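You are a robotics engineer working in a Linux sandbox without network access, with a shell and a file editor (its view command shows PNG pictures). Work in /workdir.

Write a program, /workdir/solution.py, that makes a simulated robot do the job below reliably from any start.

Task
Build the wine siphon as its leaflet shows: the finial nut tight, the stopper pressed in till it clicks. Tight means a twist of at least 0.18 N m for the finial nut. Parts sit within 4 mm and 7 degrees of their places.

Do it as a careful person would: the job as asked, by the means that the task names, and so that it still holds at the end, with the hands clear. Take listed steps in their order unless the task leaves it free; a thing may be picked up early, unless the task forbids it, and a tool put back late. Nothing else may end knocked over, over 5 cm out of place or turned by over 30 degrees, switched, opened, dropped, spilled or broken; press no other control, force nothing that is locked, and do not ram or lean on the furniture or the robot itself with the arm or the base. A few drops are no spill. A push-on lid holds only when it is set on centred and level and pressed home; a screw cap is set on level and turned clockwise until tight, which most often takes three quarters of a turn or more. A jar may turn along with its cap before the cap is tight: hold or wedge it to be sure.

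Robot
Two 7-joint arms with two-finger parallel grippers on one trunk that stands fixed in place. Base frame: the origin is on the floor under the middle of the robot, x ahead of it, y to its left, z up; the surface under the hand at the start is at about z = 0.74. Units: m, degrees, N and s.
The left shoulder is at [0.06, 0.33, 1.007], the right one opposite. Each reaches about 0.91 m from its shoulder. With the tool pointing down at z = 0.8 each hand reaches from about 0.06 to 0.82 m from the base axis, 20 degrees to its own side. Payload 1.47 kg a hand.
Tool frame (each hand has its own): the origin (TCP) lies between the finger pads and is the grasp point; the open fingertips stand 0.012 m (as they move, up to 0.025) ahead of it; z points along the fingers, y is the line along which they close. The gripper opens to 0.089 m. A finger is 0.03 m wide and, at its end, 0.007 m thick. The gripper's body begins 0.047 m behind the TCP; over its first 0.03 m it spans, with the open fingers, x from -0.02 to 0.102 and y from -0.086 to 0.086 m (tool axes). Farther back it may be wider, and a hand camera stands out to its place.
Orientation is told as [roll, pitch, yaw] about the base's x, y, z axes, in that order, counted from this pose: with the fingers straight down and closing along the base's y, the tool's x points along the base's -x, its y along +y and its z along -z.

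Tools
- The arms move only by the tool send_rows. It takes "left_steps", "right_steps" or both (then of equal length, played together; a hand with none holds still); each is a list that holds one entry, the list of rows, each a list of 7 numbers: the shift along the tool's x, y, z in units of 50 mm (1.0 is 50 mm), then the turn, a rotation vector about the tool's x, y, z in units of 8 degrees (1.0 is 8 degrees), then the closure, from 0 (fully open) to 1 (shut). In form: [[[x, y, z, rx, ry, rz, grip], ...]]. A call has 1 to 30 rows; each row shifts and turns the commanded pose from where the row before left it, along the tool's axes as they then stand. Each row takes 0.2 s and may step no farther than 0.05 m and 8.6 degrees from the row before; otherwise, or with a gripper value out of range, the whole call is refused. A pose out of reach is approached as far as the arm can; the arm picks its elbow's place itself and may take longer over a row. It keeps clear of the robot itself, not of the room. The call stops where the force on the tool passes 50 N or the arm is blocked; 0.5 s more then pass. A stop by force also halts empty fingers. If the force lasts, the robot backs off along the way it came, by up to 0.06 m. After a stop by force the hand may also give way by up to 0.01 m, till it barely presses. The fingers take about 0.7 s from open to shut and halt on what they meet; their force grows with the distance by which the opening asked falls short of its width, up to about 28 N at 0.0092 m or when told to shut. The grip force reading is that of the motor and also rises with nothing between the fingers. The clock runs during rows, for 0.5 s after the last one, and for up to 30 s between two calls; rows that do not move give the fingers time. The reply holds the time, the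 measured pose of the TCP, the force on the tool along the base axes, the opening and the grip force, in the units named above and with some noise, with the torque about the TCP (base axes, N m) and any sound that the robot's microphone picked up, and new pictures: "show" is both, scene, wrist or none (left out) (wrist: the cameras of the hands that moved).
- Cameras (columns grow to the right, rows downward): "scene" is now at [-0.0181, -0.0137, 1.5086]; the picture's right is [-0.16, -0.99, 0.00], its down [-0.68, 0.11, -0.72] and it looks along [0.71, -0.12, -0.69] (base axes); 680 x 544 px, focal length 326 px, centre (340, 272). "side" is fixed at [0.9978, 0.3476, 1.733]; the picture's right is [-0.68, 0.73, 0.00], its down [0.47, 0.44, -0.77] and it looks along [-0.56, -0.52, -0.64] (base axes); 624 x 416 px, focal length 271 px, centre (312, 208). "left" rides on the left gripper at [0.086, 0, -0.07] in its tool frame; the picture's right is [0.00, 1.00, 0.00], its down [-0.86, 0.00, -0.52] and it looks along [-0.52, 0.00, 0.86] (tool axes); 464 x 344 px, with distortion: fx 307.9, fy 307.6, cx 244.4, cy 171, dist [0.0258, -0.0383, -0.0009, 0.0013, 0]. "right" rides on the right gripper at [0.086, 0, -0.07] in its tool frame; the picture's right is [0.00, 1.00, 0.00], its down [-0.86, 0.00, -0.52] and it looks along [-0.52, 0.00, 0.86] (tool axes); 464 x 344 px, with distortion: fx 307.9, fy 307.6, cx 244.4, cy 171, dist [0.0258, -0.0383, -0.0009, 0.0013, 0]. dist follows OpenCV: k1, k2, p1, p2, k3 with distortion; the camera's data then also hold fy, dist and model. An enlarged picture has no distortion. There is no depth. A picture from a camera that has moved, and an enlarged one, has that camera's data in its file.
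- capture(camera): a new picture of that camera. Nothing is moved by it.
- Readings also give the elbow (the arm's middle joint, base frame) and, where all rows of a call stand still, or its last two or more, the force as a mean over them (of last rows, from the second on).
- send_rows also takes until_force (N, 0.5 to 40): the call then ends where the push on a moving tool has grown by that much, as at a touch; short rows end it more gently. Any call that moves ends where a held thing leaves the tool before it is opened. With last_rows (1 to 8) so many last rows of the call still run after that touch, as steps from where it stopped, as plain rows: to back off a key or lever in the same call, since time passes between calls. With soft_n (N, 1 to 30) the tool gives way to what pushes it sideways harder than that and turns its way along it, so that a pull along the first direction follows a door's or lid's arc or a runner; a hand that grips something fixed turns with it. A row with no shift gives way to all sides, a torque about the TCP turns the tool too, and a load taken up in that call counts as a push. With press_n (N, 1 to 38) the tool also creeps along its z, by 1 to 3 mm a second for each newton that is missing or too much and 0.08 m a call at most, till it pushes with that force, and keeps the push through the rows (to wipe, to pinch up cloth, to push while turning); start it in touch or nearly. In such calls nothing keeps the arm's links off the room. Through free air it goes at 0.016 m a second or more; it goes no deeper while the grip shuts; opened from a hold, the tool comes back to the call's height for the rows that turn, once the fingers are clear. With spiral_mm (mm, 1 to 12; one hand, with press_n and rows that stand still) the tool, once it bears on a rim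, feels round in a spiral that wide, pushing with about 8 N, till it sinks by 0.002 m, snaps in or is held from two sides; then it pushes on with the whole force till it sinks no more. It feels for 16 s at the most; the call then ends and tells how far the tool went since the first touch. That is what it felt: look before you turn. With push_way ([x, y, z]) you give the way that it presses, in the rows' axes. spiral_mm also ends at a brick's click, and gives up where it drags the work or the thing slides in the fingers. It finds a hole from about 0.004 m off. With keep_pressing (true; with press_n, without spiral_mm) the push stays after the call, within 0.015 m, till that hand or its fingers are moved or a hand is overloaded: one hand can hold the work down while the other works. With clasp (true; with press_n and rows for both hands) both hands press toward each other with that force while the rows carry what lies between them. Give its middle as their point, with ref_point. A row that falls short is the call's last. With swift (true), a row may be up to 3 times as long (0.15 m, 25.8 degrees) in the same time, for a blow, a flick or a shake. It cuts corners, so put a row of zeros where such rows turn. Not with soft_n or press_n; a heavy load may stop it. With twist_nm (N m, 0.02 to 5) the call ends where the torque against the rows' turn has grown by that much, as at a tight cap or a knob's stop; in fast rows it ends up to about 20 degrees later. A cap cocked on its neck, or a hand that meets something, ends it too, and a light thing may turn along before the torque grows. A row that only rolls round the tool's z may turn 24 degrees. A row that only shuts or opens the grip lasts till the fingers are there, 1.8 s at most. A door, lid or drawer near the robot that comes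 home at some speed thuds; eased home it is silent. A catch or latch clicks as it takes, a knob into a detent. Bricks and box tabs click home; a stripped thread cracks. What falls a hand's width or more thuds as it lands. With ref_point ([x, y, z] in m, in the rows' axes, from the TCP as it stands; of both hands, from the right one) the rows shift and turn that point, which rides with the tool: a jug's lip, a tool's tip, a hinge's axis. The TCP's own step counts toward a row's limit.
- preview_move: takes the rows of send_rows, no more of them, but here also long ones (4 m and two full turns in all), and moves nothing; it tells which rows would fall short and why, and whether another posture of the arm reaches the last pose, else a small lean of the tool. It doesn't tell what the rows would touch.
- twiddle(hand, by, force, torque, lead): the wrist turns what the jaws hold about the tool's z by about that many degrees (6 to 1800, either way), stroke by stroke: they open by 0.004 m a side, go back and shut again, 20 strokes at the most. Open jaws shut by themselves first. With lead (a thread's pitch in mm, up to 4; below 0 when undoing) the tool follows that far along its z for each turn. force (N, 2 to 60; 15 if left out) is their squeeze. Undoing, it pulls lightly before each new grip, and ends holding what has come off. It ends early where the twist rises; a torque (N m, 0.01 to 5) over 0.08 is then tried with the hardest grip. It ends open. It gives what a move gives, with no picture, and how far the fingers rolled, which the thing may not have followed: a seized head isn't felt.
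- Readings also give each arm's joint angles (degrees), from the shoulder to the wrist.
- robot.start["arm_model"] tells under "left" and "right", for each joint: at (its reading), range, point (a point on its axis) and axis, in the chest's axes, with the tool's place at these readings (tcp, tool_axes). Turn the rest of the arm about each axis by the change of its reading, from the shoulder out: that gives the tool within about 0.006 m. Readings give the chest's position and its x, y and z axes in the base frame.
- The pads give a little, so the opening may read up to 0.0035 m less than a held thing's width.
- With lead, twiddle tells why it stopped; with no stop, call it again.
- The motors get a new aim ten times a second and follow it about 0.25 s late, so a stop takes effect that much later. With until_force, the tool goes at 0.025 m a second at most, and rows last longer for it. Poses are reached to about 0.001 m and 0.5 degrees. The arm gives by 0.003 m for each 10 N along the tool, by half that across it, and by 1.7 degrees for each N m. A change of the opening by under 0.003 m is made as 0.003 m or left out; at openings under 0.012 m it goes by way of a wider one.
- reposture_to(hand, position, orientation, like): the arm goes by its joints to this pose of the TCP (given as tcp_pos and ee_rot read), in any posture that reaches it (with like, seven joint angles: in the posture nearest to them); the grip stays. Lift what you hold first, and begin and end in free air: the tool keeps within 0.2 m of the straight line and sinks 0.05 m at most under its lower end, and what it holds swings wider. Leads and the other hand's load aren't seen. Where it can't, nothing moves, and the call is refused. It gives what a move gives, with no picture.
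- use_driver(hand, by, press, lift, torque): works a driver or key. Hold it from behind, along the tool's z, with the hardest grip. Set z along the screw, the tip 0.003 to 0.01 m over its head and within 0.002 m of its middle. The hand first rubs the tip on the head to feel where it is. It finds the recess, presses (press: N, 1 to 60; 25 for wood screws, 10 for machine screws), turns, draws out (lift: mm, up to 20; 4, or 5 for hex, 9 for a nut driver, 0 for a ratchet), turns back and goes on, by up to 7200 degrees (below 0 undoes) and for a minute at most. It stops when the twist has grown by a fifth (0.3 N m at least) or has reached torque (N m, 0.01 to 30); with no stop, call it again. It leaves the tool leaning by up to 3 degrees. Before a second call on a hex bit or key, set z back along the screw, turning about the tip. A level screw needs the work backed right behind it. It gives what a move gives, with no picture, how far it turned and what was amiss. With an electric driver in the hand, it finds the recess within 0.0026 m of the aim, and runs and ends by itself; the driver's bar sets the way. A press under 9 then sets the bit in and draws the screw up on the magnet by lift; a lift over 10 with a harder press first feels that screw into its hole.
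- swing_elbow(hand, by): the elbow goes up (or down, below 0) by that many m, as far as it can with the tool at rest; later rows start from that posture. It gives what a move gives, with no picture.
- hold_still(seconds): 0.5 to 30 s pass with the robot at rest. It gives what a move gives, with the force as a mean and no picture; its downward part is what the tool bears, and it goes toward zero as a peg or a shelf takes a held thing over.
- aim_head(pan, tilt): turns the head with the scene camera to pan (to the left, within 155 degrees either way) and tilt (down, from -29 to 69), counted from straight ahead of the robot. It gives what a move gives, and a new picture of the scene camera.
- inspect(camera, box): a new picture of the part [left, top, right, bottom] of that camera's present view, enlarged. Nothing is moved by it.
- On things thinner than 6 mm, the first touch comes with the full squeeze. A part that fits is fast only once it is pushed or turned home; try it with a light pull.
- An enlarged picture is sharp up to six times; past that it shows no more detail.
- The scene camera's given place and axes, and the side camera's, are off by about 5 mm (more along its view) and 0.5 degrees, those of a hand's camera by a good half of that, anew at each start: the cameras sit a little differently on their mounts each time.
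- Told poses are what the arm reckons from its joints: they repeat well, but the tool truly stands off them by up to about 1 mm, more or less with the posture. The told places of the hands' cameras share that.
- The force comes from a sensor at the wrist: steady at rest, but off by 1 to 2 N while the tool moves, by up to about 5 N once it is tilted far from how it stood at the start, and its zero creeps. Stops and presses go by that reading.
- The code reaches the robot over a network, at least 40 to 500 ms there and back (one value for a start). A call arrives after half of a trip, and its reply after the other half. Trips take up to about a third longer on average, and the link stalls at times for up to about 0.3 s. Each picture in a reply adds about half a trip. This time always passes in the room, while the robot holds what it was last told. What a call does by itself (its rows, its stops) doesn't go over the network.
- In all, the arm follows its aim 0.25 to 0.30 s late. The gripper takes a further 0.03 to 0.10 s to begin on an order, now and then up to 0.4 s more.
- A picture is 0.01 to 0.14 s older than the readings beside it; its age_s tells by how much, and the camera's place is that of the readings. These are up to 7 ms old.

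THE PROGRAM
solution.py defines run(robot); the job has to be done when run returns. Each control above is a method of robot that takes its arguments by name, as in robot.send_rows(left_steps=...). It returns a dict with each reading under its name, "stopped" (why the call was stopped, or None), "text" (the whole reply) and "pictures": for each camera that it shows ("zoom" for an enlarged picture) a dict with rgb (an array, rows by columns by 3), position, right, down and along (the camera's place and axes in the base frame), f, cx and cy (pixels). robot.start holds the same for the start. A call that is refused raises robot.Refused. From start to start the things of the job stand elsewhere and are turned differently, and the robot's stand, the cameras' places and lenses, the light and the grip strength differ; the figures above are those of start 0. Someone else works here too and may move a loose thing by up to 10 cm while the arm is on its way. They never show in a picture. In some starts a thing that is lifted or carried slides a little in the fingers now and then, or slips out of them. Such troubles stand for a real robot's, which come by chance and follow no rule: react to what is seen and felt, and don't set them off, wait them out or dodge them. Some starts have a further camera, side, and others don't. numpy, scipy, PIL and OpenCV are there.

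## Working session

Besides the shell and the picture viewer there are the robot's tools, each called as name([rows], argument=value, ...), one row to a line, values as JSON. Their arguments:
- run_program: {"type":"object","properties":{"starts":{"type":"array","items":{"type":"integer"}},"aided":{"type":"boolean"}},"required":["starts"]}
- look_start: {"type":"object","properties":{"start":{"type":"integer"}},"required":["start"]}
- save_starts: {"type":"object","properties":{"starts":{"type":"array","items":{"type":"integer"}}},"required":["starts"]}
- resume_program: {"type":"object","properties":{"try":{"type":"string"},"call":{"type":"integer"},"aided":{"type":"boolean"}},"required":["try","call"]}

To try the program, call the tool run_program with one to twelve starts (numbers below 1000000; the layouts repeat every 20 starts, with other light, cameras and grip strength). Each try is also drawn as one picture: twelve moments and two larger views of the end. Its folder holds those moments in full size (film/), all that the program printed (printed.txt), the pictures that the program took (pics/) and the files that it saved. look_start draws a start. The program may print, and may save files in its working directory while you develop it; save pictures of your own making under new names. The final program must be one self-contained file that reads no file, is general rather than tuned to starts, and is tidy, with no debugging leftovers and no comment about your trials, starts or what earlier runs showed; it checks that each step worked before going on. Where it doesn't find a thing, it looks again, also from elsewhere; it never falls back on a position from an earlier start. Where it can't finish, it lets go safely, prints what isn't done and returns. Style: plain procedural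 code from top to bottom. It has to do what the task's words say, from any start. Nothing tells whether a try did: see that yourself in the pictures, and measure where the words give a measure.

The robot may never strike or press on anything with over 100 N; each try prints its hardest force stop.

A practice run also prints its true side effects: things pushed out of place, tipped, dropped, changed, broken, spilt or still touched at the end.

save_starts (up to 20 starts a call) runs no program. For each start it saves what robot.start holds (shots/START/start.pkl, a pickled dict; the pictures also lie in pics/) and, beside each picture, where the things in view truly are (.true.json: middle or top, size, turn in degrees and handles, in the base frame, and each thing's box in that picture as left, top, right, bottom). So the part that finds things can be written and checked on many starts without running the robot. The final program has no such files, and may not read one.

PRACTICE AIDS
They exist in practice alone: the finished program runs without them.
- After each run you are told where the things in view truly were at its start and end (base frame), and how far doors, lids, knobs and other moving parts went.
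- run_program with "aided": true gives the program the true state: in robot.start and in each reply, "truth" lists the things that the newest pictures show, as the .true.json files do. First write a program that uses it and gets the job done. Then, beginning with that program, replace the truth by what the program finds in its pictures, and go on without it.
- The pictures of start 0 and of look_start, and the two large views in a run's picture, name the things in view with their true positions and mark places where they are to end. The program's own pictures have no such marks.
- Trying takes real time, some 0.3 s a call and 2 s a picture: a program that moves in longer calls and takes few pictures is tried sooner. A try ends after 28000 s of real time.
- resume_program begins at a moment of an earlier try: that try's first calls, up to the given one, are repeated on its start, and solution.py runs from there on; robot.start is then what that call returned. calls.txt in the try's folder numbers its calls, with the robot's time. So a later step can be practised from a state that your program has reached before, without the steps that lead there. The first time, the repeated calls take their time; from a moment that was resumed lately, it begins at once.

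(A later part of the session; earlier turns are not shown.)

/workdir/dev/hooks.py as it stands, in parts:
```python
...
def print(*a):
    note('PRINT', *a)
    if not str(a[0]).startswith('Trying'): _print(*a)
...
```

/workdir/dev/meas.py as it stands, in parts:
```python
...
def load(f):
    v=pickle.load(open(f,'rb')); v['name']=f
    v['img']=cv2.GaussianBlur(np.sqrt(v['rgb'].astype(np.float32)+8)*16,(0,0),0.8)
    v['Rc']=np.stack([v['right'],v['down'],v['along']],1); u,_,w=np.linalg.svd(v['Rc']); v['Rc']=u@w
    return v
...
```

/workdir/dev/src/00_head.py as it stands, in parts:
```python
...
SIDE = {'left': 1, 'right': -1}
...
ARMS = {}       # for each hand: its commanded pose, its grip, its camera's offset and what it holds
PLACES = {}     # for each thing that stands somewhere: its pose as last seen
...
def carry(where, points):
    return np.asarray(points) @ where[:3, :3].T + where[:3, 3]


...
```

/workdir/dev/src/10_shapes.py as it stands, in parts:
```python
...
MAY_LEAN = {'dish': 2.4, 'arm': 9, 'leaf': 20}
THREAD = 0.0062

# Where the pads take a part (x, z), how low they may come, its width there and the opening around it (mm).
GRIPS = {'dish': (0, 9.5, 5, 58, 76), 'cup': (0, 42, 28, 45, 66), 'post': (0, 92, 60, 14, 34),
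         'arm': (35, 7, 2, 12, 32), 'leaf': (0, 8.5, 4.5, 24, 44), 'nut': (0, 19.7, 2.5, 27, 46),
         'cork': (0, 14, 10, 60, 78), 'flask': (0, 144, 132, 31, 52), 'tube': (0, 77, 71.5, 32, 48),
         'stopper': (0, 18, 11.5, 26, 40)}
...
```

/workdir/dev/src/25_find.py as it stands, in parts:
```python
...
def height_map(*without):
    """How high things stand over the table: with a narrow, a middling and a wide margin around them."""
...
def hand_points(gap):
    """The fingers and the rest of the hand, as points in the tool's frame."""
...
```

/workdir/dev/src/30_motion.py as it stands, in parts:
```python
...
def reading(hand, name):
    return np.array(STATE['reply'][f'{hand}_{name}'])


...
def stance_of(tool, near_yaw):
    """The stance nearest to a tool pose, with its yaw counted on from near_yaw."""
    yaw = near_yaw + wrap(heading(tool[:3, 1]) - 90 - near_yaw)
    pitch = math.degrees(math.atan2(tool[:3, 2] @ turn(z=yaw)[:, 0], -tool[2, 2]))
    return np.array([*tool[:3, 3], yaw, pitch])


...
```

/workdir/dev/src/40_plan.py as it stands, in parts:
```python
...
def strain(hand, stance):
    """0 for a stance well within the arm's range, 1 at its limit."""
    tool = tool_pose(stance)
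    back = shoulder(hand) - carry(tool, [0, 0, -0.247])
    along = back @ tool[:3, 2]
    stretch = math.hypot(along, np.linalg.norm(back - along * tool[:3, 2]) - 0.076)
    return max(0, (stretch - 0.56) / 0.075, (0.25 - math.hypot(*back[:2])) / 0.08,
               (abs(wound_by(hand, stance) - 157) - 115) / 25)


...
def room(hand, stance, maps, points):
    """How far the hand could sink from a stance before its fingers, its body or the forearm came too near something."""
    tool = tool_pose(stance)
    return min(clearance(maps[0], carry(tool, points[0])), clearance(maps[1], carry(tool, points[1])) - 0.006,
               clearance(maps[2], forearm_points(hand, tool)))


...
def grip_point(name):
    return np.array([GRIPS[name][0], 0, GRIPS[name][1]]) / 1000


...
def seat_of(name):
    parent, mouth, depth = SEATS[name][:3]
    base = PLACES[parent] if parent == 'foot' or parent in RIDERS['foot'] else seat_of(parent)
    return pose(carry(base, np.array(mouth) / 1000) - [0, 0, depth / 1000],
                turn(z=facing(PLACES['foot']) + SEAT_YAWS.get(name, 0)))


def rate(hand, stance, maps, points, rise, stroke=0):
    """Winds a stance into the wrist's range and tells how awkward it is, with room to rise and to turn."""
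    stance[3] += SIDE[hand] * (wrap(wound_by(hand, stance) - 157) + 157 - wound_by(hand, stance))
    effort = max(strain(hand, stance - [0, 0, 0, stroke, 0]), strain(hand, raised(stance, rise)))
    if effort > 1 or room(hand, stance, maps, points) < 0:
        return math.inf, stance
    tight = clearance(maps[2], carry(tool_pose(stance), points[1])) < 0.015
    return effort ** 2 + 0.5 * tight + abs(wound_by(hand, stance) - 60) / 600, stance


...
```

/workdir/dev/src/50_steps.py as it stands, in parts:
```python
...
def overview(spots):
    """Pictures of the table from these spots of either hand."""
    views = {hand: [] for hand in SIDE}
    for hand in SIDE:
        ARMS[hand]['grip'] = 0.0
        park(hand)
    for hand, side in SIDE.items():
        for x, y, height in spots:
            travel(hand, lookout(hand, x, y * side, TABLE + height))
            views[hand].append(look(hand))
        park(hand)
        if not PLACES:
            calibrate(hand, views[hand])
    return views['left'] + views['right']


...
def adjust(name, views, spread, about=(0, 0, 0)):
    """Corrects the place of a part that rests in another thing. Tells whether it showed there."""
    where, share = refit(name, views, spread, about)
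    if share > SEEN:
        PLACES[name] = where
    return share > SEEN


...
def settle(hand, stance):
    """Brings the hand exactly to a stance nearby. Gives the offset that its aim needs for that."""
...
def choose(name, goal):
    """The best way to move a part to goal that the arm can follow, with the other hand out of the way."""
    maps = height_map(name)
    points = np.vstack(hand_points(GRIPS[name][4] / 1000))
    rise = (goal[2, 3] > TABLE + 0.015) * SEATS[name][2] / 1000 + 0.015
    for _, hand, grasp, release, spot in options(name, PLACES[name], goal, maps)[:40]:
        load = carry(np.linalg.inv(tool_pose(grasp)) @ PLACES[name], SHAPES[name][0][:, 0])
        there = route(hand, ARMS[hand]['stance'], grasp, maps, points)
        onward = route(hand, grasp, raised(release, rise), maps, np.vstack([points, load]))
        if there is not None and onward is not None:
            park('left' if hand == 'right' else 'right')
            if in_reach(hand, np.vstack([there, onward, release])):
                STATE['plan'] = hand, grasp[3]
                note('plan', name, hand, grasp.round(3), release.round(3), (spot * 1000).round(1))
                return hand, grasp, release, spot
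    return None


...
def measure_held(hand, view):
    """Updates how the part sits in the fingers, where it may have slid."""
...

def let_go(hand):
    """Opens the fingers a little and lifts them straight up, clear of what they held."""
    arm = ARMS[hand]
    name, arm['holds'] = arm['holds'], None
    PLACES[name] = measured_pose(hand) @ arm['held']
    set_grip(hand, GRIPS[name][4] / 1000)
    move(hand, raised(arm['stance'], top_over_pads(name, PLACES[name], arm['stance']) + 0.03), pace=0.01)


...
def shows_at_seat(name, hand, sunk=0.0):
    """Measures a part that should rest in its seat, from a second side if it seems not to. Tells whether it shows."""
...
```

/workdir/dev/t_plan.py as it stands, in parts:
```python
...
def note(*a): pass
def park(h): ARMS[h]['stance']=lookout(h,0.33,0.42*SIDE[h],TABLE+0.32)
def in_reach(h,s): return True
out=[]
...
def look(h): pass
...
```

```bash
cd /workdir/dev; for s in 53 54 55 56 57 59; do echo $s; grep -E "gripped|reposture" ../runs/018_start$s/log.txt | sed -E 's/ +/ /g' | cut -c1-150; done
```

```text
53
 91.0 L10 gripped nut 0.027 [ 0.2 -0.7 0.1 -0.1 0.2] [ 41. 31. -24. 118. 23. 23. -6.] [ 0.22 -0.22 1.24]
 123.3 L14 gripped nut 0.027 [-0.1 -0.3 0.3 -0. -0.2] [ 30. 24. -12. 126. -56. 37. -54.] [ 0.21 -0.26 1.25]
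 171.6 L20 gripped dish 0.0559 [-0.3 -0. 1.2 -0.1 -0. ] [ 31. 22. 1. 125. -1. 33. -118.] [0.2 0.25 1.26]
 199.9 L25 gripped cup 0.0452 [-0.7 0.4 0.1 0.1 0. ] [ 21. 17. 1. 127. -1. 36. -127.] [0.19 0.28 1.27]
 242.9 L30 gripped post 0.0141 [-0.9 -0.5 -0.1 0.1 -0. ] [ 12. 34. -2. 92. 29. 54. -99.] [0.26 0.29 1.22]
 289.1 L35 gripped arm 0.0122 [-0.8 -2.2 -0.7 -0.2 0.3] [ -0. 43. 3. 88. -2. 48. -117.] [ 0.3 -0.33 1.18]
 327.6 L40 gripped leaf 0.0239 [-0.9 -0.2 -0.2 0.3 -0.4] [ 12. 16. 5. 134. -3. 30. -89.] [ 0.19 -0.3 1.27]
 370.2 L45 gripped nut 0.027 [-0.2 0.2 0.2 0.2 -0.3] [ 1. 24. 5. 121. -4. 35. -125.] [ 0.23 -0.32 1.25]
 568.1 L50 gripped cork 0.0581 [ 0. -0.4 1.1 0.2 0.2] [ -15. 15. 14. 136. -7. 30. -115.] [ 0.18 -0.35 1.28]
 597.5 L53 reposture right [ -17.7 -38.7 -0.5 135.2 -0.2 83.3 -154.4]
 616.0 L55 gripped flask 0.0304 [-1.3 -0.6 0.4 -0.1 0.2] [ 26. 19. -22. 110. -15. 39. -120.] [0.2 0.28 1.27]
 659.9 L60 gripped tube 0.0315 [-1.1 -1. 0.8 0. -0.2] [ 34. 28. -23. 108. -14. 35. -111.] [0.22 0.25 1.24]
 706.4 L65 gripped stopper 0.0251 [-2.7 -0.5 0.6 -0. -0.1] [ 14. 40. -10. 94. 37. 51. -110.] [0.28 0.28 1.2 ]
 767.7 L68 END real 1581 {'send_rows': 989, 'inspect': 110, 'preview_move': 36, 'twiddle': 279, 'reposture_to': 2, 'hold_still': 1} cpu 77
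54
 75.5 L10 gripped nut 0.0268 [-0. 0. 1.4 0.1 0.2] [ 42. 5. -41. 154. -98. 21. -39.] [ 0.13 -0.31 1.3 ]
 114.0 L14 gripped dish 0.0564 [-0.7 1.3 0.2 -0. 0.1] [ 23. 12. -6. 140. 3. 27. -121.] [0.17 0.29 1.28]
 150.0 L19 gripped cup 0.0448 [-0.2 0.8 0.4 -0. 0.1] [ 11. 9. -12. 140. 4. 32. -139.] [0.16 0.32 1.29]
 187.3 L24 gripped post 0.0141 [-0.4 1.6 1.6 0.1 0.1] [ 24. 23. -12. 109. 6. 49. -82.] [0.21 0.27 1.26]
 233.8 L29 gripped arm 0.012 [-0.4 1.4 1.5 0.1 0. ] [ 33. 24. -21. 124. 15. 34. -160.] [ 0.21 -0.26 1.25]
 275.8 L34 gripped leaf 0.0239 [-2. 1.4 0.2 -0.3 -0.2] [ 46. 23. -11. 123. 8. 34. -142.] [0.18 0.22 1.25]
 318.7 L39 gripped nut 0.0268 [ 0.2 0.4 -1.1 -0.1 -0. ] [ 115. -16. -116. 146. -29. 30. -111.] [ 0.15 -0.4 1.28]
 515.5 L44 gripped cork 0.06 [0.8 0.1 1. 0.1 0.1] [ 114. -74. -103. 103. -70. 64. -29.] [ 0.22 -0.57 1.08]
 566.1 L47 gripped cork 0.06 [-2.2 -0.3 0.8 -0.1 0. ] [121. -84. -95. 90. -72. 85. -91.] [ 0.25 -0.55 1.03]
 614.5 L50 gripped cork 0.06 [ 0. -0.4 1. 0. -0. ] [ 111. -73. -103. 118. -94. 52. 37.] [ 0.21 -0.58 1.08]
 646.5 L53 reposture right [ 91.6 -91.2 -35.9 126.8 -51.4 131.3 -83.7]
 665.8 L55 gripped flask 0.0304 [-0.5 -0.3 1.7 -0.4 -0.1] [ 116. -41. -106. 104. -43. 69. -98.] [0.19 0.49 1.22]
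 709.2 L60 gripped tube 0.0312 [-1.1 -0.4 0.5 -0.1 -0.1] [ 126. -44. -112. 108. -48. 62. -87.] [0.23 0.48 1.2 ]
 752.0 L65 gripped stopper 0.0253 [-1.4 -0.6 0.4 -0.2 -0.1] [ 131. -53. -117. 107. -43. 54. -75.] [0.26 0.49 1.17]
 798.3 L68 reposture left [ 63.8 -69.5 -41.6 130.6 -41. 107.5 -104.7]
 799.9 L68 END real 1688 {'send_rows': 1155, 'inspect': 105, 'preview_move': 39, 'hold_still': 12, 'twiddle': 272, 'reposture_to': 6} cpu 64
55
 90.9 L10 gripped nut 0.0267 [-0.4 0.1 0.8 -0.2 0.2] [ 34. 30. 11. 112. -35. 67. -28.] [ 0.21 -0.21 1.23]
 133.8 L14 gripped dish 0.0564 [-0.7 0.1 0.3 -0.1 0.3] [ 18. 34. 34. 113. -28. 41. -97.] [ 0.24 -0.24 1.22]
 164.8 L17 reposture right [ -22.5 -38.3 2.8 134.9 1.9 83.5 -157.1]
 187.1 L19 gripped cup 0.0452 [0.3 1.8 0.2 0.2 0.1] [ 53. -2. -30. 153. -2. 29. -126.] [0.1 0.32 1.3 ]
 233.6 L24 gripped post 0.014 [ 1. 1.4 1.4 -0.1 -0.1] [ 44. 4. -34. 135. 3. 42. -95.] [0.12 0.31 1.3 ]
 296.2 L29 gripped arm 0.012 [-2.2 1.4 -0.8 0.3 0.3] [ 14. 25. 4. 120. -4. 35. 119.] [ 0.23 -0.29 1.25]
 348.9 L34 gripped leaf 0.0239 [-1.3 0.3 0.5 0.1 -0.1] [-18. 5. 31. 152. -6. 24. -63.] [ 0.13 -0.32 1.3 ]
 396.4 L39 gripped nut 0.0267 [-2. 0.7 1.4 0.4 -0.2] [ -15. 11. 44. 146. -17. 27. -106.] [ 0.16 -0.32 1.29]
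 599.4 L44 gripped cork 0.0601 [ 0.3 -0.5 1.5 0.1 0.2] [ -24. 7. 12. 148. -3. 26. -130.] [ 0.14 -0.36 1.29]
 636.3 L47 reposture right [ -17.8 -38.3 -0.4 135. -0.3 83.4 -154.6]
 656.2 L49 gripped flask 0.0308 [ 1.4 0.6 2.7 -0.2 0.2] [ 55. 15. -70. 121. 17. 55. -142.] [0.15 0.28 1.29]
 712.8 L54 gripped tube 0.0321 [ 1.7 1.2 1.4 -0.1 0.3] [ 63. 16. -65. 131. 21. 44. -136.] [0.15 0.26 1.28]
 765.6 L59 gripped stopper 0.0256 [2.5 1.9 1.2 0. 0.4] [ 60. 23. -54. 134. 32. 37. -153.] [0.17 0.23 1.26]
 819.2 L62 END real 1692 {'send_rows': 1117, 'inspect': 134, 'preview_move': 44, 'reposture_to': 7, 'twiddle': 287} cpu 58
56
 96.5 L10 gripped nut 0.0269 [-0.3 -0.7 0.6 -0.1 0. ] [ 3. -10. 16. 168. 8. 22. -35.] [ 0.06 -0.31 1.3 ]
 146.5 L14 gripped nut 0.0269 [-0.5 -0.4 1.4 -0.2 0.2] [ -2. -7. 32. 166. -61. 36. -35.] [ 0.07 -0.3 1.3 ]
 195.0 L18 gripped dish 0.0559 [-0.1 0.4 1.2 0.1 -0.2] [ 43. -5. -41. 163. -10. 22. -108.] [0.09 0.35 1.3 ]
 243.2 L23 gripped cup 0.0455 [ 0.2 -0.4 1. -0.2 -0.1] [ 36. 3. 5. 147. -1. 30. -123.] [ 0.11 -0.29 1.3 ]
 291.9 L28 gripped post 0.014 [-0.1 0.9 0. 0.2 -0.1] [ 39. 7. -15. 130. 2. 43. -73.] [0.14 0.29 1.29]
 351.9 L33 gripped arm 0.012 [-1. -1. -1. -0.4 0. ] [ -5. 8. 3. 146. -1. 26. -23.] [ 0.16 -0.34 1.29]
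 403.7 L38 gripped leaf 0.0239 [0.9 0.4 0.7 0.1 0.1] [ 60. 7. -25. 149. 6. 26. -131.] [0.12 0.27 1.29]
 452.8 L43 gripped nut 0.0269 [-0.2 -0.1 0.9 -0.3 -0.2] [ 19. -10. 0. 168. -0. 22. -130.] [ 0.06 -0.33 1.3 ]
 664.6 L48 gripped cork 0.058 [-1.1 -0.2 0.4 0.3 0.2] [ 75. 48. -24. 84. 22. 53. -106.] [0.15 0.09 1.17]
 710.8 L53 gripped flask 0.0304 [-0.2 0.1 -0.1 -0.3 0.1] [ 58. -5. -56. 131. -5. 52. -120.] [0.1 0.35 1.3 ]
 764.4 L58 gripped tube 0.0315 [-0.8 -0.6 0.4 -0. 0.3] [ 61. 6. -50. 135. 7. 42. -134.] [0.13 0.29 1.3 ]
 819.2 L63 gripped stopper 0.0255 [ 0.3 -0.5 0.4 -0. 0. ] [ 57. 17. -38. 134. 20. 34. -106.] [0.16 0.24 1.27]
57
 110.4 L13 gripped dish 0.0573 [-0.7 0.7 0.1 -0.1 -0.1] [ 34. 15. 3. 137. -2. 28. -112.] [0.16 0.26 1.28]
 151.5 L18 gripped cup 0.0452 [ 2. -2. 0.4 -0.1 -0. ] [ 45. 42. 10. 87. -8. 52. -108.] [ 0.22 -0.16 1.19]
 195.2 L23 gripped post 0.014 [ 0.3 -0.4 1. -0.2 -0.1] [ 38. 43. 8. 76. -6. 62. -119.] [ 0.24 -0.18 1.19]
 238.4 L28 gripped arm 0.012 [ 0.1 -0.6 1.5 0. -0.1] [ 20. 28. -14. 117. 11. 36. -55.] [ 0.23 -0.28 1.24]
 283.2 L33 gripped leaf 0.024 [ 0.1 -0.3 0.5 -0. -0.1] [ 39. 25. -3. 120. 2. 35. -75.] [ 0.19 -0.23 1.25]
 322.4 L38 gripped nut 0.0267 [-0.4 -0.5 1. -0.2 -0. ] [ 27. 9. 2. 145. -1. 27. -120.] [ 0.14 -0.28 1.29]
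 406.9 L47 gripped nut 0.0265 [-1.6 -0.5 1.6 -0.2 -0. ] [ 33. 40. 24. 99. -22. 46. 36.] [0.24 0.19 1.2 ]
 445.1 L51 gripped nut 0.0267 [-2.7 -0.7 1. -0.3 -0.1] [ 41. 51. 32. 88. -76. 56. -68.] [0.24 0.14 1.16]
 483.4 L53 reposture left [ -14.4 -38.9 -2.5 135. -1.8 83.8 -152.6]
 499.5 L55 gripped nut 0.0265 [-1.7 -0.4 1. 0. -0. ] [ 8. 9. -18. 145. 6. 27. -121.] [ 0.16 -0.33 1.29]
 698.2 L60 gripped cork 0.0587 [-1.4 0.8 0.6 -0.1 -0.2] [ -26. 15. 1. 135. -1. 30. -129.] [ 0.17 -0.38 1.28]
 724.4 L63 reposture right [ -12.5 -38.3 -4.4 134.8 -2.6 83.4 -152.4]
 739.5 L65 gripped flask 0.0305 [ 0. 0.6 0.6 -0.1 -0.1] [ 37. 8. -29. 121. -8. 45. -120.] [0.14 0.3 1.29]
 788.6 L70 gripped tube 0.0315 [-1.6 0.1 0.5 -0.2 0.1] [ 44. 11. -27. 132. -26. 26. -108.] [0.15 0.27 1.28]
 844.3 L75 gripped stopper 0.0255 [ 0. -0.5 0.5 0.1 0.3] [ 42. 48. 3. 80. 6. 42. -37.] [ 0.25 -0.16 1.16]
 905.5 L78 END real 1883 {'send_rows': 1239, 'inspect': 134, 'preview_move': 36, 'hold_still': 8, 'reposture_to': 6, 'twiddle': 244} cpu 105
59
 91.4 L10 gripped nut 0.027 [-0.6 0.7 1. 0.4 -0.3] [ 28. 25. -26. 134. 26. 4. 0.] [ 0.22 -0.27 1.25]
 130.4 L14 gripped nut 0.027 [-0.3 0.7 0.3 -0.1 0.3] [-35. -4. 43. 162. -79. 30. -38.] [ 0.1 -0.31 1.3 ]
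 171.7 L18 gripped dish 0.0562 [-0.7 1.1 0.4 0.1 -0.1] [ 15. 15. 25. 138. -14. 29. -114.] [ 0.17 -0.28 1.28]
 200.2 L21 reposture right [ -12.1 -38.4 -4.8 134.9 -3. 83.5 -151.8]
 219.3 L23 gripped cup 0.0445 [-1.5 0.8 -1.1 -0.2 -0.1] [ 32. 7. 0. 142. 0. 31. -117.] [0.13 0.28 1.29]
 258.9 L28 gripped post 0.0141 [-0.6 1. 1.6 -0.2 0.3] [ 22. 9. -6. 128. 2. 44. -79.] [0.15 0.3 1.29]
 311.3 L33 gripped arm 0.0122 [-0.5 -1.1 0.8 -0.1 -0. ] [ 8. 9. -1. 145. 1. 26. 7.] [ 0.16 -0.32 1.29]
 356.8 L38 gripped leaf 0.0239 [-0.5 0.1 0.2 0.3 -0.2] [ 52. 43. 6. 88. -6. 49. -104.] [0.2 0.14 1.18]
 401.5 L43 gripped nut 0.027 [-1. -0.5 1.4 0.3 0.1] [ 19. -4. -3. 161. -0. 23. -134.] [ 0.09 -0.32 1.3 ]
 597.8 L48 gripped cork 0.0597 [ 0.1 0.1 1.3 -0.2 0.3] [ -2. 9. -16. 145. 6. 27. -128.] [ 0.16 -0.35 1.29]
 646.4 L53 gripped flask 0.0304 [-1. -0.7 0.5 -0.1 -0.3] [ 94. -25. -93. 124. -30. 58. -107.] [0.12 0.45 1.27]
 690.3 L58 gripped tube 0.0315 [-2.7 -0.8 -0.3 -0.3 -0.5] [ 112. -28. -104. 128. -37. 50. -108.] [0.16 0.45 1.26]
 736.6 L63 gripped stopper 0.0255 [-2.7 -0.9 -0. -0.2 -0.4] [ 132. -30. -122. 130. -40. 41. -70.] [0.21 0.43 1.25]
 789.6 L66 reposture left [ 60.6 -66.8 -41.3 130.9 -39.1 105.2 -107. ]
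 791.2 L66 END real 1601 {'send_rows': 971, 'inspect': 107, 'preview_move': 43, 'reposture_to': 7, 'hold_still': 1, 'twiddle': 298} cpu 73
```

View /workdir/runs/018_start53/film.png

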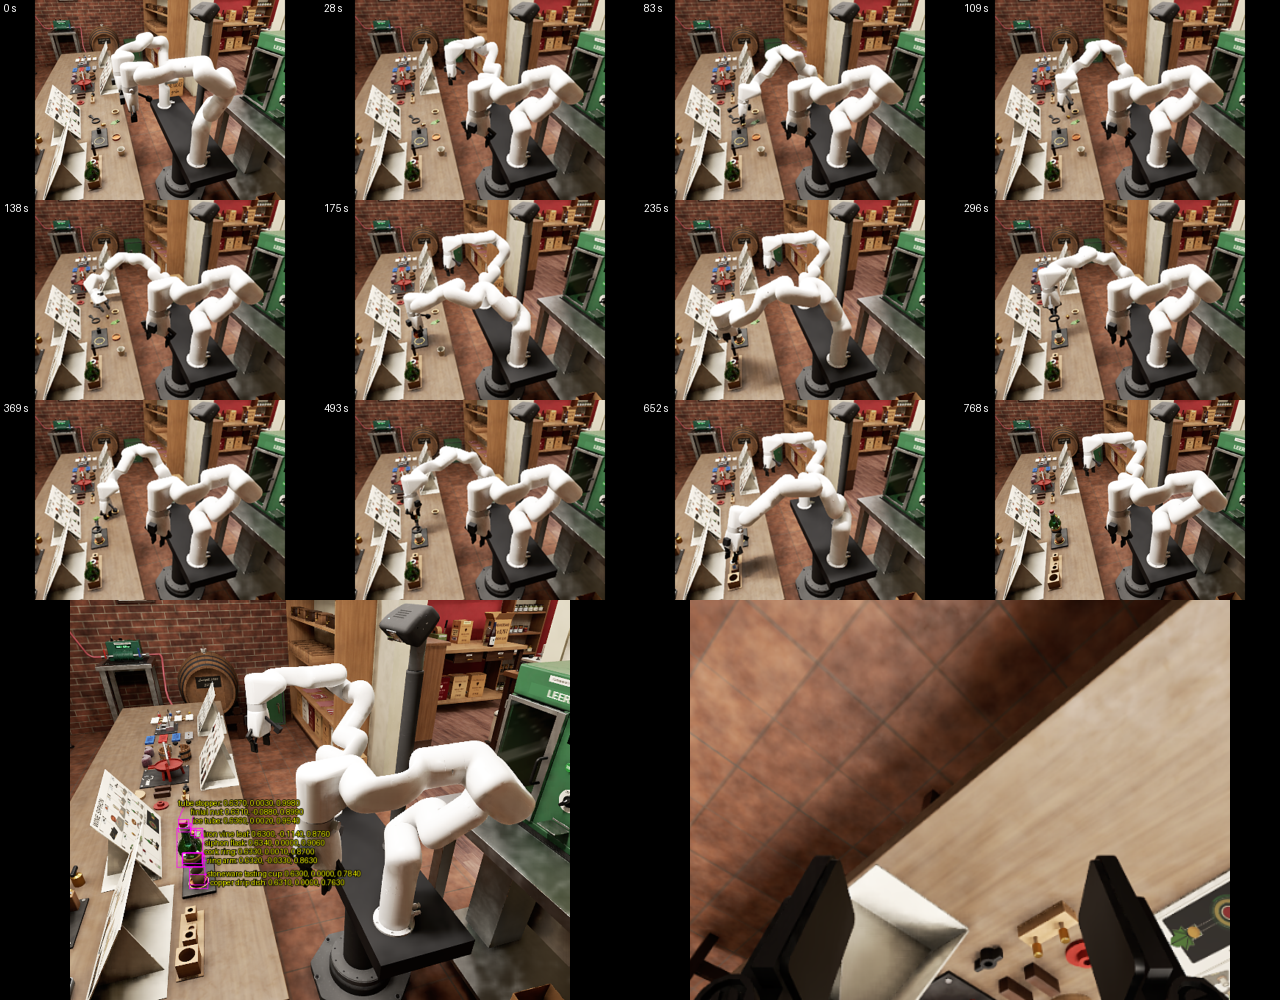

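```bash
cd /workdir; ls runs/018_start53/film; python3 - <<'EOF'
import pickle,glob
p=pickle.load(open(sorted(glob.glob('/workdir/runs/018_start53/v*.pkl'))[-1],'rb'))
for k,v in p['truth'].items(): print(k,{a:b for a,b in v.items() if a not in('box','boxes')})
EOF
```

```text
00_0s.png
01_28s.png
02_83s.png
03_109s.png
04_138s.png
05_175s.png
06_235s.png
07_296s.png
08_369s.png
09_493s.png
10_652s.png
11_768s.png
dish {'name': 'copper drip dish', 'centre': [0.631, 0.0, 0.763], 'size': [0.058, 0.058, 0.014], 'yaw': -135.0, 'tilt': 0, 'foot_top_z': [0.756, 0.77]}
cup {'name': 'stoneware tasting cup', 'centre': [0.63, 0.0, 0.784], 'size': [0.046, 0.046, 0.048], 'yaw': -34.0, 'tilt': 0, 'foot_top_z': [0.76, 0.808]}
post {'name': 'square iron post', 'centre': [0.63, -0.089, 0.824], 'size': [0.014, 0.014, 0.135], 'yaw': -90.0, 'tilt': 1, 'foot_top_z': [0.756, 0.891]}
arm {'name': 'ring arm', 'centre': [0.632, -0.033, 0.863], 'size': [0.135, 0.066, 0.012], 'yaw': -91.0, 'tilt': 1, 'foot_top_z': [0.856, 0.87]}
leaf {'name': 'iron vine leaf', 'centre': [0.63, -0.114, 0.876], 'size': [0.074, 0.054, 0.012], 'yaw': -91.0, 'tilt': 1, 'foot_top_z': [0.869, 0.883]}
cork {'name': 'cork ring', 'centre': [0.633, 0.001, 0.87], 'size': [0.06, 0.06, 0.018], 'yaw': -164.0, 'tilt': 1, 'foot_top_z': [0.86, 0.879]}
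flask {'name': 'siphon flask', 'centre': [0.634, 0.0, 0.906], 'size': [0.08, 0.076, 0.154], 'yaw': 60.0, 'tilt': 1, 'foot_top_z': [0.828, 0.983]}
tube {'name': 'ice tube', 'centre': [0.636, 0.002, 0.954], 'size': [0.032, 0.03, 0.082], 'yaw': 45.0, 'tilt': 1, 'foot_top_z': [0.912, 0.995]}
nut {'name': 'finial nut', 'centre': [0.631, -0.088, 0.899], 'size': [0.027, 0.027, 0.035], 'yaw': -105.0, 'tilt': 1, 'foot_top_z': [0.882, 0.917]}
stopper {'name': 'tube stopper', 'centre': [0.637, 0.003, 0.998], 'size': [0.026, 0.026, 0.025], 'yaw': 120.0, 'tilt': 1, 'foot_top_z': [0.985, 1.011]}
foot {'name': 'siphon foot', 'centre': [0.63, -0.04, 0.768], 'size': [0.19, 0.11, 0.056], 'yaw': -90.0, 'tilt': 0, 'foot_top_z': [0.74, 0.796]}
holder {'name': 'parts holder', 'centre': [0.656, 0.238, 0.768], 'size': [0.235, 0.07, 0.056], 'yaw': -92.0, 'tilt': 0, 'foot_top_z': [0.74, 0.796]}
```

```bash
cd /workdir/dev; sed -n '/plan cork/,$p' ../runs/018_start53/log.txt | grep -vE "holder" | sed -E 's/ +/ /g' | cut -c1-130 | head -120
```

```text
 552.8 L48 plan cork right [ 0.493 -0.333 0.771 -60. 0. ] [ 0.625 0.004 0.892 -29.768 0. ] [-4. 0. 17.4]
 558.0 L49 refit cork 0.88 [0.6 0. 0. ] [0. 0. 0.]
 558.0 L49 true err cork [-1.1 0.5 0. ] tilt 0.0 0
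 560.3 L50 refit cork 0.92 [ 0.3 -0.7 0. ] [0. 0. 0.]
 560.3 L50 true err cork [-0.7 -0.2 0. ] tilt 0.0 0
 560.3 L50 refit cork 0.85 [ 0.2 -0.5 0. ] [0. 0. 0.]
 560.3 L50 true err cork [-0.8 -0. 0. ] tilt 0.0 0
 568.1 L50 gripped cork 0.0581 [ 0. -0.4 1.1 0.2 0.2] [ -15. 15. 14. 136. -7. 30. -115.] [ 0.18 -0.35 1.28]
 574.7 L51 refit cork 0.85 [ 0.1 -0.4 0.4] [-0.1 -0.3 0. ]
 574.7 L51 true err cork [0.7 0. 0.5] tilt 0.3 0
 574.7 L51 refit foot 0.71 [ 0.4 -1.2 0. ] [ 0. 0. -0.2]
 574.7 L51 true err foot [-0.9 0.7 0. ] tilt 0.0 0
 574.7 L51 refit arm 0.8 [ 1.3 0.1 -0. ] [-0.2 -0. -0.3]
 574.7 L51 true err arm [0.2 0.7 0.1] tilt 0.2 1
 577.3 L52 refit cork 0.84 [ 0.4 -0.4 0.6] [-0. -0.3 0. ]
 577.3 L52 true err cork [ 0.5 -0.3 0.5] tilt 0.3 0
 577.3 L52 refit foot 0.74 [-0.1 -0.4 0. ] [0. 0. 0.1]
 577.3 L52 true err foot [-1. 0.2 0. ] tilt 0.0 0
 577.3 L52 refit foot 0.73 [-0.1 -0.3 0. ] [0. 0. 0.1]
 577.3 L52 true err foot [-1. 0.4 0. ] tilt 0.0 0
 577.3 L52 refit arm 0.73 [ 0.6 -0.1 0. ] [-0.2 -0.1 -0.4]
 577.3 L52 true err arm [0.4 0.3 0.2] tilt 0.4 1
 577.3 L52 insert cork
 587.5 L52 lower 3 True 0.6 [0.1 0. 0.7]
 591.1 L53 refit cork 0.9 [-0.1 0.6 0. ] [-0.4 -0.2 -0. ]
 591.1 L53 true err cork [-0.4 -0.6 0. ] tilt 0.4 1
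 591.1 L53 refit cork 0.91 [-0.4 0.7 0.6] [-0.5 -0.2 -0. ]
 591.1 L53 true err cork [-0.7 -0.5 0.6] tilt 0.6 1
 591.1 L53 sits cork 0.91 [-0.1 0.6 0. ] 0.4 True
 597.5 L53 reposture right [ -17.7 -38.7 -0.5 135.2 -0.2 83.3 -154.4]
 599.2 L53 plan flask left [ 0.653 0.316 0.907 43.703 22. ] [ 0.624 -0. 0.99 15.138 22. ] [ 0. 0. 18.6]
 603.3 L54 refit flask 0.75 [-0.4 -0.5 0. ] [-0. -0.1 -0. ]
 603.3 L54 true err flask [ 0.5 0.9 -0.3] tilt 0.1 0
 606.0 L55 refit flask 0.77 [-0.2 -0.1 0. ] [0.1 0.1 0. ]
 606.0 L55 true err flask [ 0.3 0.9 -0.3] tilt 0.1 0
 616.0 L55 gripped flask 0.0304 [-1.3 -0.6 0.4 -0.1 0.2] [ 26. 19. -22. 110. -15. 39. -120.] [0.2 0.28 1.27]
 624.5 L56 refit flask 0.6 [-0.1 0.1 -0.1] [-0.2 -0.3 0. ]
 624.5 L56 true err flask [ 1.3 0.4 -0.6] tilt 0.5 0
 624.5 L56 refit flask 0.59 [ 1.4 0.5 -0.7] [ 0.1 -0.5 -0.3]
 624.5 L56 true err flask [ 3. 1.1 -1.2] tilt 0.5 0
 624.5 L56 refit flask 0.6 [ 2.1 0.7 -1. ] [ 0.1 -0.4 -0.4]
 624.5 L56 true err flask [ 3.6 1.4 -1.5] tilt 0.4 0
 624.5 L56 refit cork 0.89 [1.5 1.2 0. ] [ 0. -0.1 -0. ]
 624.5 L56 true err cork [1.1 0.6 0. ] tilt 0.4 1
 627.1 L57 refit flask 0.57 [-0. -0.1 -0.2] [0.1 0. 0. ]
 627.1 L57 true err flask [ 0.3 0.8 -0.4] tilt 0.1 0
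 627.1 L57 refit flask 0.6 [ 1.7 0.5 -1.5] [-0.1 1.5 0.1]
 627.1 L57 true err flask [ 0.4 1.2 -1.7] tilt 1.5 0
 627.1 L57 refit flask 0.6 [ 2.2 0.7 -1.7] [-0.1 1.4 0.1]
 627.1 L57 true err flask [ 0.9 1.3 -1.8] tilt 1.4 0
 627.1 L57 refit cork 0.77 [ 0.3 -0.2 0. ] [ 0. -0.1 0. ]
 627.1 L57 true err cork [1.4 0.4 0. ] tilt 0.5 1
 627.1 L57 insert flask
 639.3 L57 lower 3 True -0.6 [0. 0.4 2. ]
 643.1 L58 refit flask 0.68 [ 0.8 -0.1 0. ] [-0.4 0.1 -0. ]
 643.1 L58 true err flask [0.3 1. 0. ] tilt 0.5 1
 643.1 L58 refit flask 0.68 [ 1. -0.2 0.1] [-0.5 -0. 0. ]
 643.1 L58 true err flask [0.4 0.9 0.1] tilt 0.5 1
 643.1 L58 sits flask 0.68 [ 0.8 -0.1 0. ] 0.5 True
 645.8 L58 plan tube left [ 0.656 0.241 0.846 43.431 22. ] [ 0.633 0.004 1.014 0.138 22. ] [ 8. 0. 22.2]
 649.4 L59 refit tube 0.7 [-0.1 -0.2 0. ] [0.1 0. 0. ]
 649.4 L59 true err tube [0.6 1.1 0. ] tilt 0.1 0
 652.1 L60 refit tube 0.74 [-0.1 -0.1 0. ] [ 0. -0. 0.]
 652.1 L60 true err tube [0.3 0.9 0. ] tilt 0.1 0
 659.9 L60 gripped tube 0.0315 [-1.1 -1. 0.8 0. -0.2] [ 34. 28. -23. 108. -14. 35. -111.] [0.22 0.25 1.24]
 667.8 L61 refit tube 0.86 [-0.1 0.3 -0.3] [ 0. 0.2 -0. ]
 667.8 L61 true err tube [ 0.8 0.2 -1.1] tilt 0.3 0
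 667.8 L61 refit flask 0.72 [-0.2 0.1 0. ] [-0.2 -0.1 -0. ]
 667.8 L61 true err flask [0.2 0.8 0. ] tilt 0.6 1
 670.1 L62 refit tube 0.84 [-0.2 0.2 -0.3] [ 0. 0.1 -0. ]
 670.1 L62 true err tube [ 0.6 0.4 -0.3] tilt 0.3 0
 670.1 L62 refit flask 0.74 [-0. -0. 0.] [-0.1 0. 0. ]
 670.1 L62 true err flask [0.2 0.6 0. ] tilt 0.7 1
 670.1 L62 insert tube
 687.4 L62 lower 3 True -0.5 [0.4 0.3 1.2]
 691.1 L63 refit tube 0.9 [ 1. -0.2 0. ] [-0.4 0.1 -0. ]
 691.1 L63 true err tube [0.3 0.7 0. ] tilt 0.4 1
 691.1 L63 refit tube 0.92 [ 1.2 -0.8 0.2] [-0.8 -0. 0. ]
 691.1 L63 true err tube [0.3 0.4 0.2] tilt 0.8 1
 691.1 L63 sits tube 0.92 [ 1. -0.2 0. ] 0.4 True
 691.1 L63 plan stopper left [ 0.655 0.197 0.786 88.609 -22. ] [ 0.633 0.006 1.029 120.138 -22. ] [-6.5 0. 22.2]
 696.2 L64 refit stopper 0.86 [-0.1 -0.1 -0. ] [ 0. 0. -0.]
 696.2 L64 true err stopper [0.8 0.9 0.5] tilt 0.0 0
 698.8 L65 refit stopper 0.88 [0. 0.6 0. ] [-0. 0.1 -0. ]
 698.8 L65 true err stopper [0.8 0.8 0.5] tilt 0.1 0
 706.4 L65 gripped stopper 0.0251 [-2.7 -0.5 0.6 -0. -0.1] [ 14. 40. -10. 94. 37. 51. -110.] [0.28 0.28 1.2 ]
 714.2 L66 refit stopper 0.78 [ 0.6 -0.1 -0.2] [-0.3 0.1 0. ]
 714.2 L66 true err stopper [ 0.2 0.7 -0.4] tilt 0.2 1
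 714.2 L66 refit foot 0.58 [0.2 1.1 0. ] [ 0. 0. -0.1]
 714.2 L66 true err foot [-0.8 1.5 0. ] tilt 0.0 0
 714.2 L66 refit tube 0.65 [-0.3 -0.5 -0. ] [-0. -0. 0.]
 714.2 L66 true err tube [0.3 1.2 0. ] tilt 0.4 1
 716.6 L67 refit stopper 0.81 [ 0.6 -0.1 -0.2] [-0.4 0.1 -0. ]
 716.6 L67 true err stopper [ 0.4 0.9 -0.1] tilt 0.3 1
 716.6 L67 refit foot 0.61 [1. 0.8 0. ] [ 0. 0. -0.]
 716.6 L67 true err foot [0.3 2.3 0. ] tilt 0.0 0
 716.6 L67 refit foot 0.62 [0.8 0.7 0. ] [ 0. 0. -0.2]
 716.6 L67 true err foot [0. 2.1 0. ] tilt 0.0 0
 716.6 L67 refit tube 0.64 [-0.8 -0.8 -0. ] [-0. 0. -0.]
 716.6 L67 true err tube [0.4 1.1 0. ] tilt 0.5 1
 716.6 L67 insert stopper
 724.5 L67 lower 3 True -1.2 [-0.2 0.2 1.1]
 750.6 L67 HEARD snap
 752.3 L67 press [-0.3 1.5 20.2] [-0.2 -0.2 2.4 -0.1 1.4] True
 762.3 L68 refit stopper 0.88 [ 2.6 -1.3 -0. ] [0.1 0.6 0. ]
 762.3 L68 true err stopper [0.2 0. 2.2] tilt 0.6 1
 762.3 L68 refit stopper 0.87 [ 1.9 -0.3 -3.8] [ 0.8 1.4 -0. ]
 762.3 L68 true err stopper [-0.3 0.9 -1.6] tilt 1.6 1
 762.3 L68 sits stopper 0.88 [ 2.6 -1.3 -0. ] 0.6 True
 767.7 L68 PRINT The siphon is built.
 767.7 L68 END real 1581 {'send_rows': 989, 'inspect': 110, 'preview_move': 36, 'twiddle': 279, 'reposture_to': 2, 'hold_still': 1
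```

```bash
cd /workdir/dev; for s in 53 54 55 56 57 59 60 65 66 69 70; do echo $s $(grep -E "plan stopper" ../runs/018_start$s/log.txt | sed -E 's/ +/ /g' | cut -d' ' -f6-|cut -c1-100) ; grep -E " press " ../runs/018_start$s/log.txt | sed -E 's/ +/ /g'; done
```

```text
53 left [ 0.655 0.197 0.786 88.609 -22. ] [ 0.633 0.006 1.029 120.138 -22. ] [-6.5 0. 22.2]
 752.3 L67 press [-0.3 1.5 20.2] [-0.2 -0.2 2.4 -0.1 1.4] True
54 left [ 0.592 0.249 0.785 73.078 -12. ] [ 0.584 0.102 1.028 75.271 -12. ] [-4. 0. 21.5]
 787.4 L67 press [-0.2 1.9 19.3] [-0.2 0. 2.4 -0. -0.2] True
55 left [ 0.495 0.297 0.782 45.855 0. ] [ 0.532 0.101 1.025 45.395 0. ] [ 0. 0. 19.]
 806.2 L61 press [ 0. 2.2 19. ] [-0.1 -0.2 2.1 -0.1 -0.2] True
56 left [ 0.478 0.195 0.782 69.986 0. ] [ 0.478 0. 1.025 30.328 0. ] [ 0. 0. 19.]
 866.1 L65 press [ 0.1 2.6 20.7] [ 0.1 0. 2.3 -0.2 -0.3] True
57 right [ 0.541 0.163 0.785 -103.752 -12. ] [ 0.578 -0.048 1.028 -104.949 -12. ] [-4. 0. 21.5]
 893.1 L77 press [-0.4 1.9 20. ] [ 0.1 -0.1 2.4 -0.1 1. ] True
59 left [ 0.508 0.247 0.782 70.405 0. ] [ 0.531 0.052 1.025 30.046 0. ] [ 0. 0. 19.]
 777.7 L65 press [-0.2 2.9 20.9] [-0.1 0.1 2.1 -0.1 -0.7] True
60 left [ 0.638 0.154 0.785 69.242 12. ] [ 0.631 -0.048 1.027 -15.132 12. ] [ 3.5 0. 21.5]
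 723.5 L61 press [-0.3 2. 20.2] [-0.2 -0.1 2.3 -0.3 -1.3] True
65 left [ 0.695 0.105 0.787 105.978 -32. ] [ 0.676 -0.044 1.029 134.526 -32. ] [-8. 0. 22.8]
 757.5 L61 press [-0.3 1.6 18.1] [-0.1 0.1 2.6 -0.2 1.5] True
66 left [ 0.672 0.159 0.787 82.449 -32. ] [ 0.68 -0.045 1.029 134.455 -32. ] [-8. 0. 22.8]
 701.6 L63 press [-1.1 1.6 18.4] [-0.5 0.1 2.3 -0.1 1.1] True
69 left [ 0.6 0.227 0.786 96.425 -22. ] [ 0.632 0.006 1.029 120.083 -22. ] [-6.5 0. 22.2]
 719.9 L61 press [-0.1 2. 18.8] [-0.3 0. 2.6 -0.2 1.1] True
70 left [ 0.471 0.121 0.782 53.718 0. ] [ 0.484 -0.048 1.025 29.989 0. ] [ 0. 0. 19.]
 788.8 L69 press [ 0. 1.5 19.5] [-0.1 -0.3 2.6 -0.1 -0.4] True
```

```bash
cd /workdir/runs; ls -d 0* | cut -c1-3 | uniq -c | tr '\n' ' '; echo; for d in 01[0-8]_*; do if [ -f $d/log.txt ]; then awk -v d=$d '/gripped/{g=$4; t=$1} /STOP.*left the tool/{print d, "LEFT", g, $1-t} /SLID/{if($4!="nut") print d, "slid", $4, $1-t}' $d/log.txt; fi; done | uniq -w 28
```

```text
      1 002       1 003       1 004       1 005       1 006       1 007       1 008       1 009       1 010       1 011       1 012      10 013       1 014       1 015       2 016      12 017      12 018 
015_start2 slid  7.2
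015_start2 slid  10.7
015_start2 slid  7.2
015_start2 slid  8
017_start40 slid  6
017_start40 slid  8.1
017_start40 slid  36.4
017_start40 slid  50.2
017_start41 LEFT arm 0
017_start43 slid  7.5
017_start46 slid  56.9
017_start46 slid  23.5
017_start46 slid  58.8
017_start46 slid  39.2
017_start46 slid  88.9
017_start46 slid  29.8
017_start46 slid  85.1
017_start46 slid  26.9
017_start46 slid  65.4
017_start46 slid  37.6
017_start48 slid  6.1
017_start50 slid  11
017_start51 slid  32.3
018_start54 LEFT cork 18.8
018_start54 slid cork 11.1
```

```bash
cd /workdir/dev; python3 - <<'EOF'
import re
def sub(f,a,b):
    s=open(f).read(); assert s.count(a)==1,(f,a,s.count(a)); open(f,'w').write(s.replace(a,b))
sub('src/40_plan.py',"""    if effort > 1 or room(hand, stance, maps, points) < 0:""","""    if effort > 1.13 or room(hand, stance, maps, points) < 0:""")
sub('src/40_plan.py',"""return effort ** 2 + 0.5 * tight""","""return effort ** 2 + 2 * (effort > 1) + 0.5 * tight""")
sub('src/40_plan.py','''"""0 for a stance well within the arm's range, 1 at its limit."""''','''"""0 for a stance well within the arm's range, 1 near its limit."""''')
sub('src/50_steps.py',"""    maps = height_map(name)
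    points = np.vstack(hand_points(GRIPS[name][4] / 1000))
    rise =""","""    for hand in SIDE:
        if abs(reading(hand, 'joint angles')[2]) > 60:
            park(hand)
    maps = height_map(name)
    points = np.vstack(hand_points(GRIPS[name][4] / 1000))
    rise =""")
sub('src/10_shapes.py',"""THREAD = 0.0062
""","""PLAY = {'cork': 0.0012, 'flask': 0.0007, 'tube': 0.0015, 'stopper': 0.0015}
THREAD = 0.0062
""")
sub('src/50_steps.py','''def let_go(hand):''','''def centre(hand, name):
    """Shifts the held part within the play of its seat, so that the stack stays over the dish."""
    view = look(hand)
    measure_held(hand, view)
    adjust('foot', [view], (1, 1, 0, 0, 0, 0.1))
    off = seat_of('dish')[:2, 3] - carry(PLACES[name], grip_point(name))[:2]
    shift = off * min(0.8, PLAY[name] / (np.linalg.norm(off) + 1e-9))
    note('centre', name, (off * 1000).round(1))
    if np.linalg.norm(shift) > 0.0005:
        settle(hand, stance_of(view['tool'], ARMS[hand]['stance'][3]) + [*shift, 0.0004, 0, 0])


def let_go(hand):''')
sub('src/50_steps.py',"""    let_go(hand)
    if not shows_at_seat(""","""    if name in PLAY:
        centre(hand, name)
    let_go(hand)
    if not shows_at_seat(""")
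EOF
python3 t_plan.py 018_start58; python3 build.py; cat build.py
```

```text
1537 lines
import glob,sys,re
src=''.join(open(f).read() for f in sorted(glob.glob('/workdir/dev/src/*.py')))
if 'final' in sys.argv:
    src=re.sub(r"^ *if [^\n]*:\n *note\([^\n]*\n(?! {8,}\S)",'',src,flags=re.M) if False else src
    src=re.sub(r"^ *(if [^\n]*: )?note\([^\n]*\n",'',src,flags=re.M)
else: src+=open('/workdir/dev/hooks.py').read()
compile(src,'s','exec'); open('/workdir/solution.py','w').write(src); print(len(src.splitlines()),'lines')Traceback (most recent call last):
  File "/workdir/dev/t_plan.py", line 16, in <module>
    for _ in range(3): stand_up('nut')
                       ~~~~~~~~^^^^^^^
  File "solution", line 1400, in stand_up
  File "solution", line 1278, in relay
  File "solution", line 1068, in choose
  File "solution", line 647, in reading
KeyError: 'reply'
```

```bash
cd /workdir/dev; sed -i "s/^def in_reach(h,s): return True/def in_reach(h,s): return True\ndef reading(h,n): return np.zeros(7)/" t_plan.py; python3 t_plan.py 018_start58 018_start65 018_start53 018_start54
```

```text
t53 [nut r-12:-175 >-60,-12@0.57,-0.29] [nut r35:-60 >-60,-55@0.56,-0.28] dish l0 cup l0 post l-22 arm r0 leaf r0 nut r0 cork r0 flask l22 tube l22 stopper l-22 17
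t54 [nut r35:-45 >-120,-55@0.44,-0.31] dish l0 cup l0 post l0 arm r0 leaf l0 nut r0 cork r-12 flask l0 tube l0 stopper l-12 7
t58 [nut l-55:82 >15,35@0.53,-0.19] dish l0 cup l12 post l22 arm r-12 leaf r12 nut r0 cork r-22 flask l-22 tube l32 stopper l-22 7
t65 [nut r35:-70 >-75,-55@0.54,-0.35] dish r-12 cup l22 post r-22 arm r0 leaf r0 nut r0 cork r-12 flask l32 tube l-32 stopper l-32 8
```

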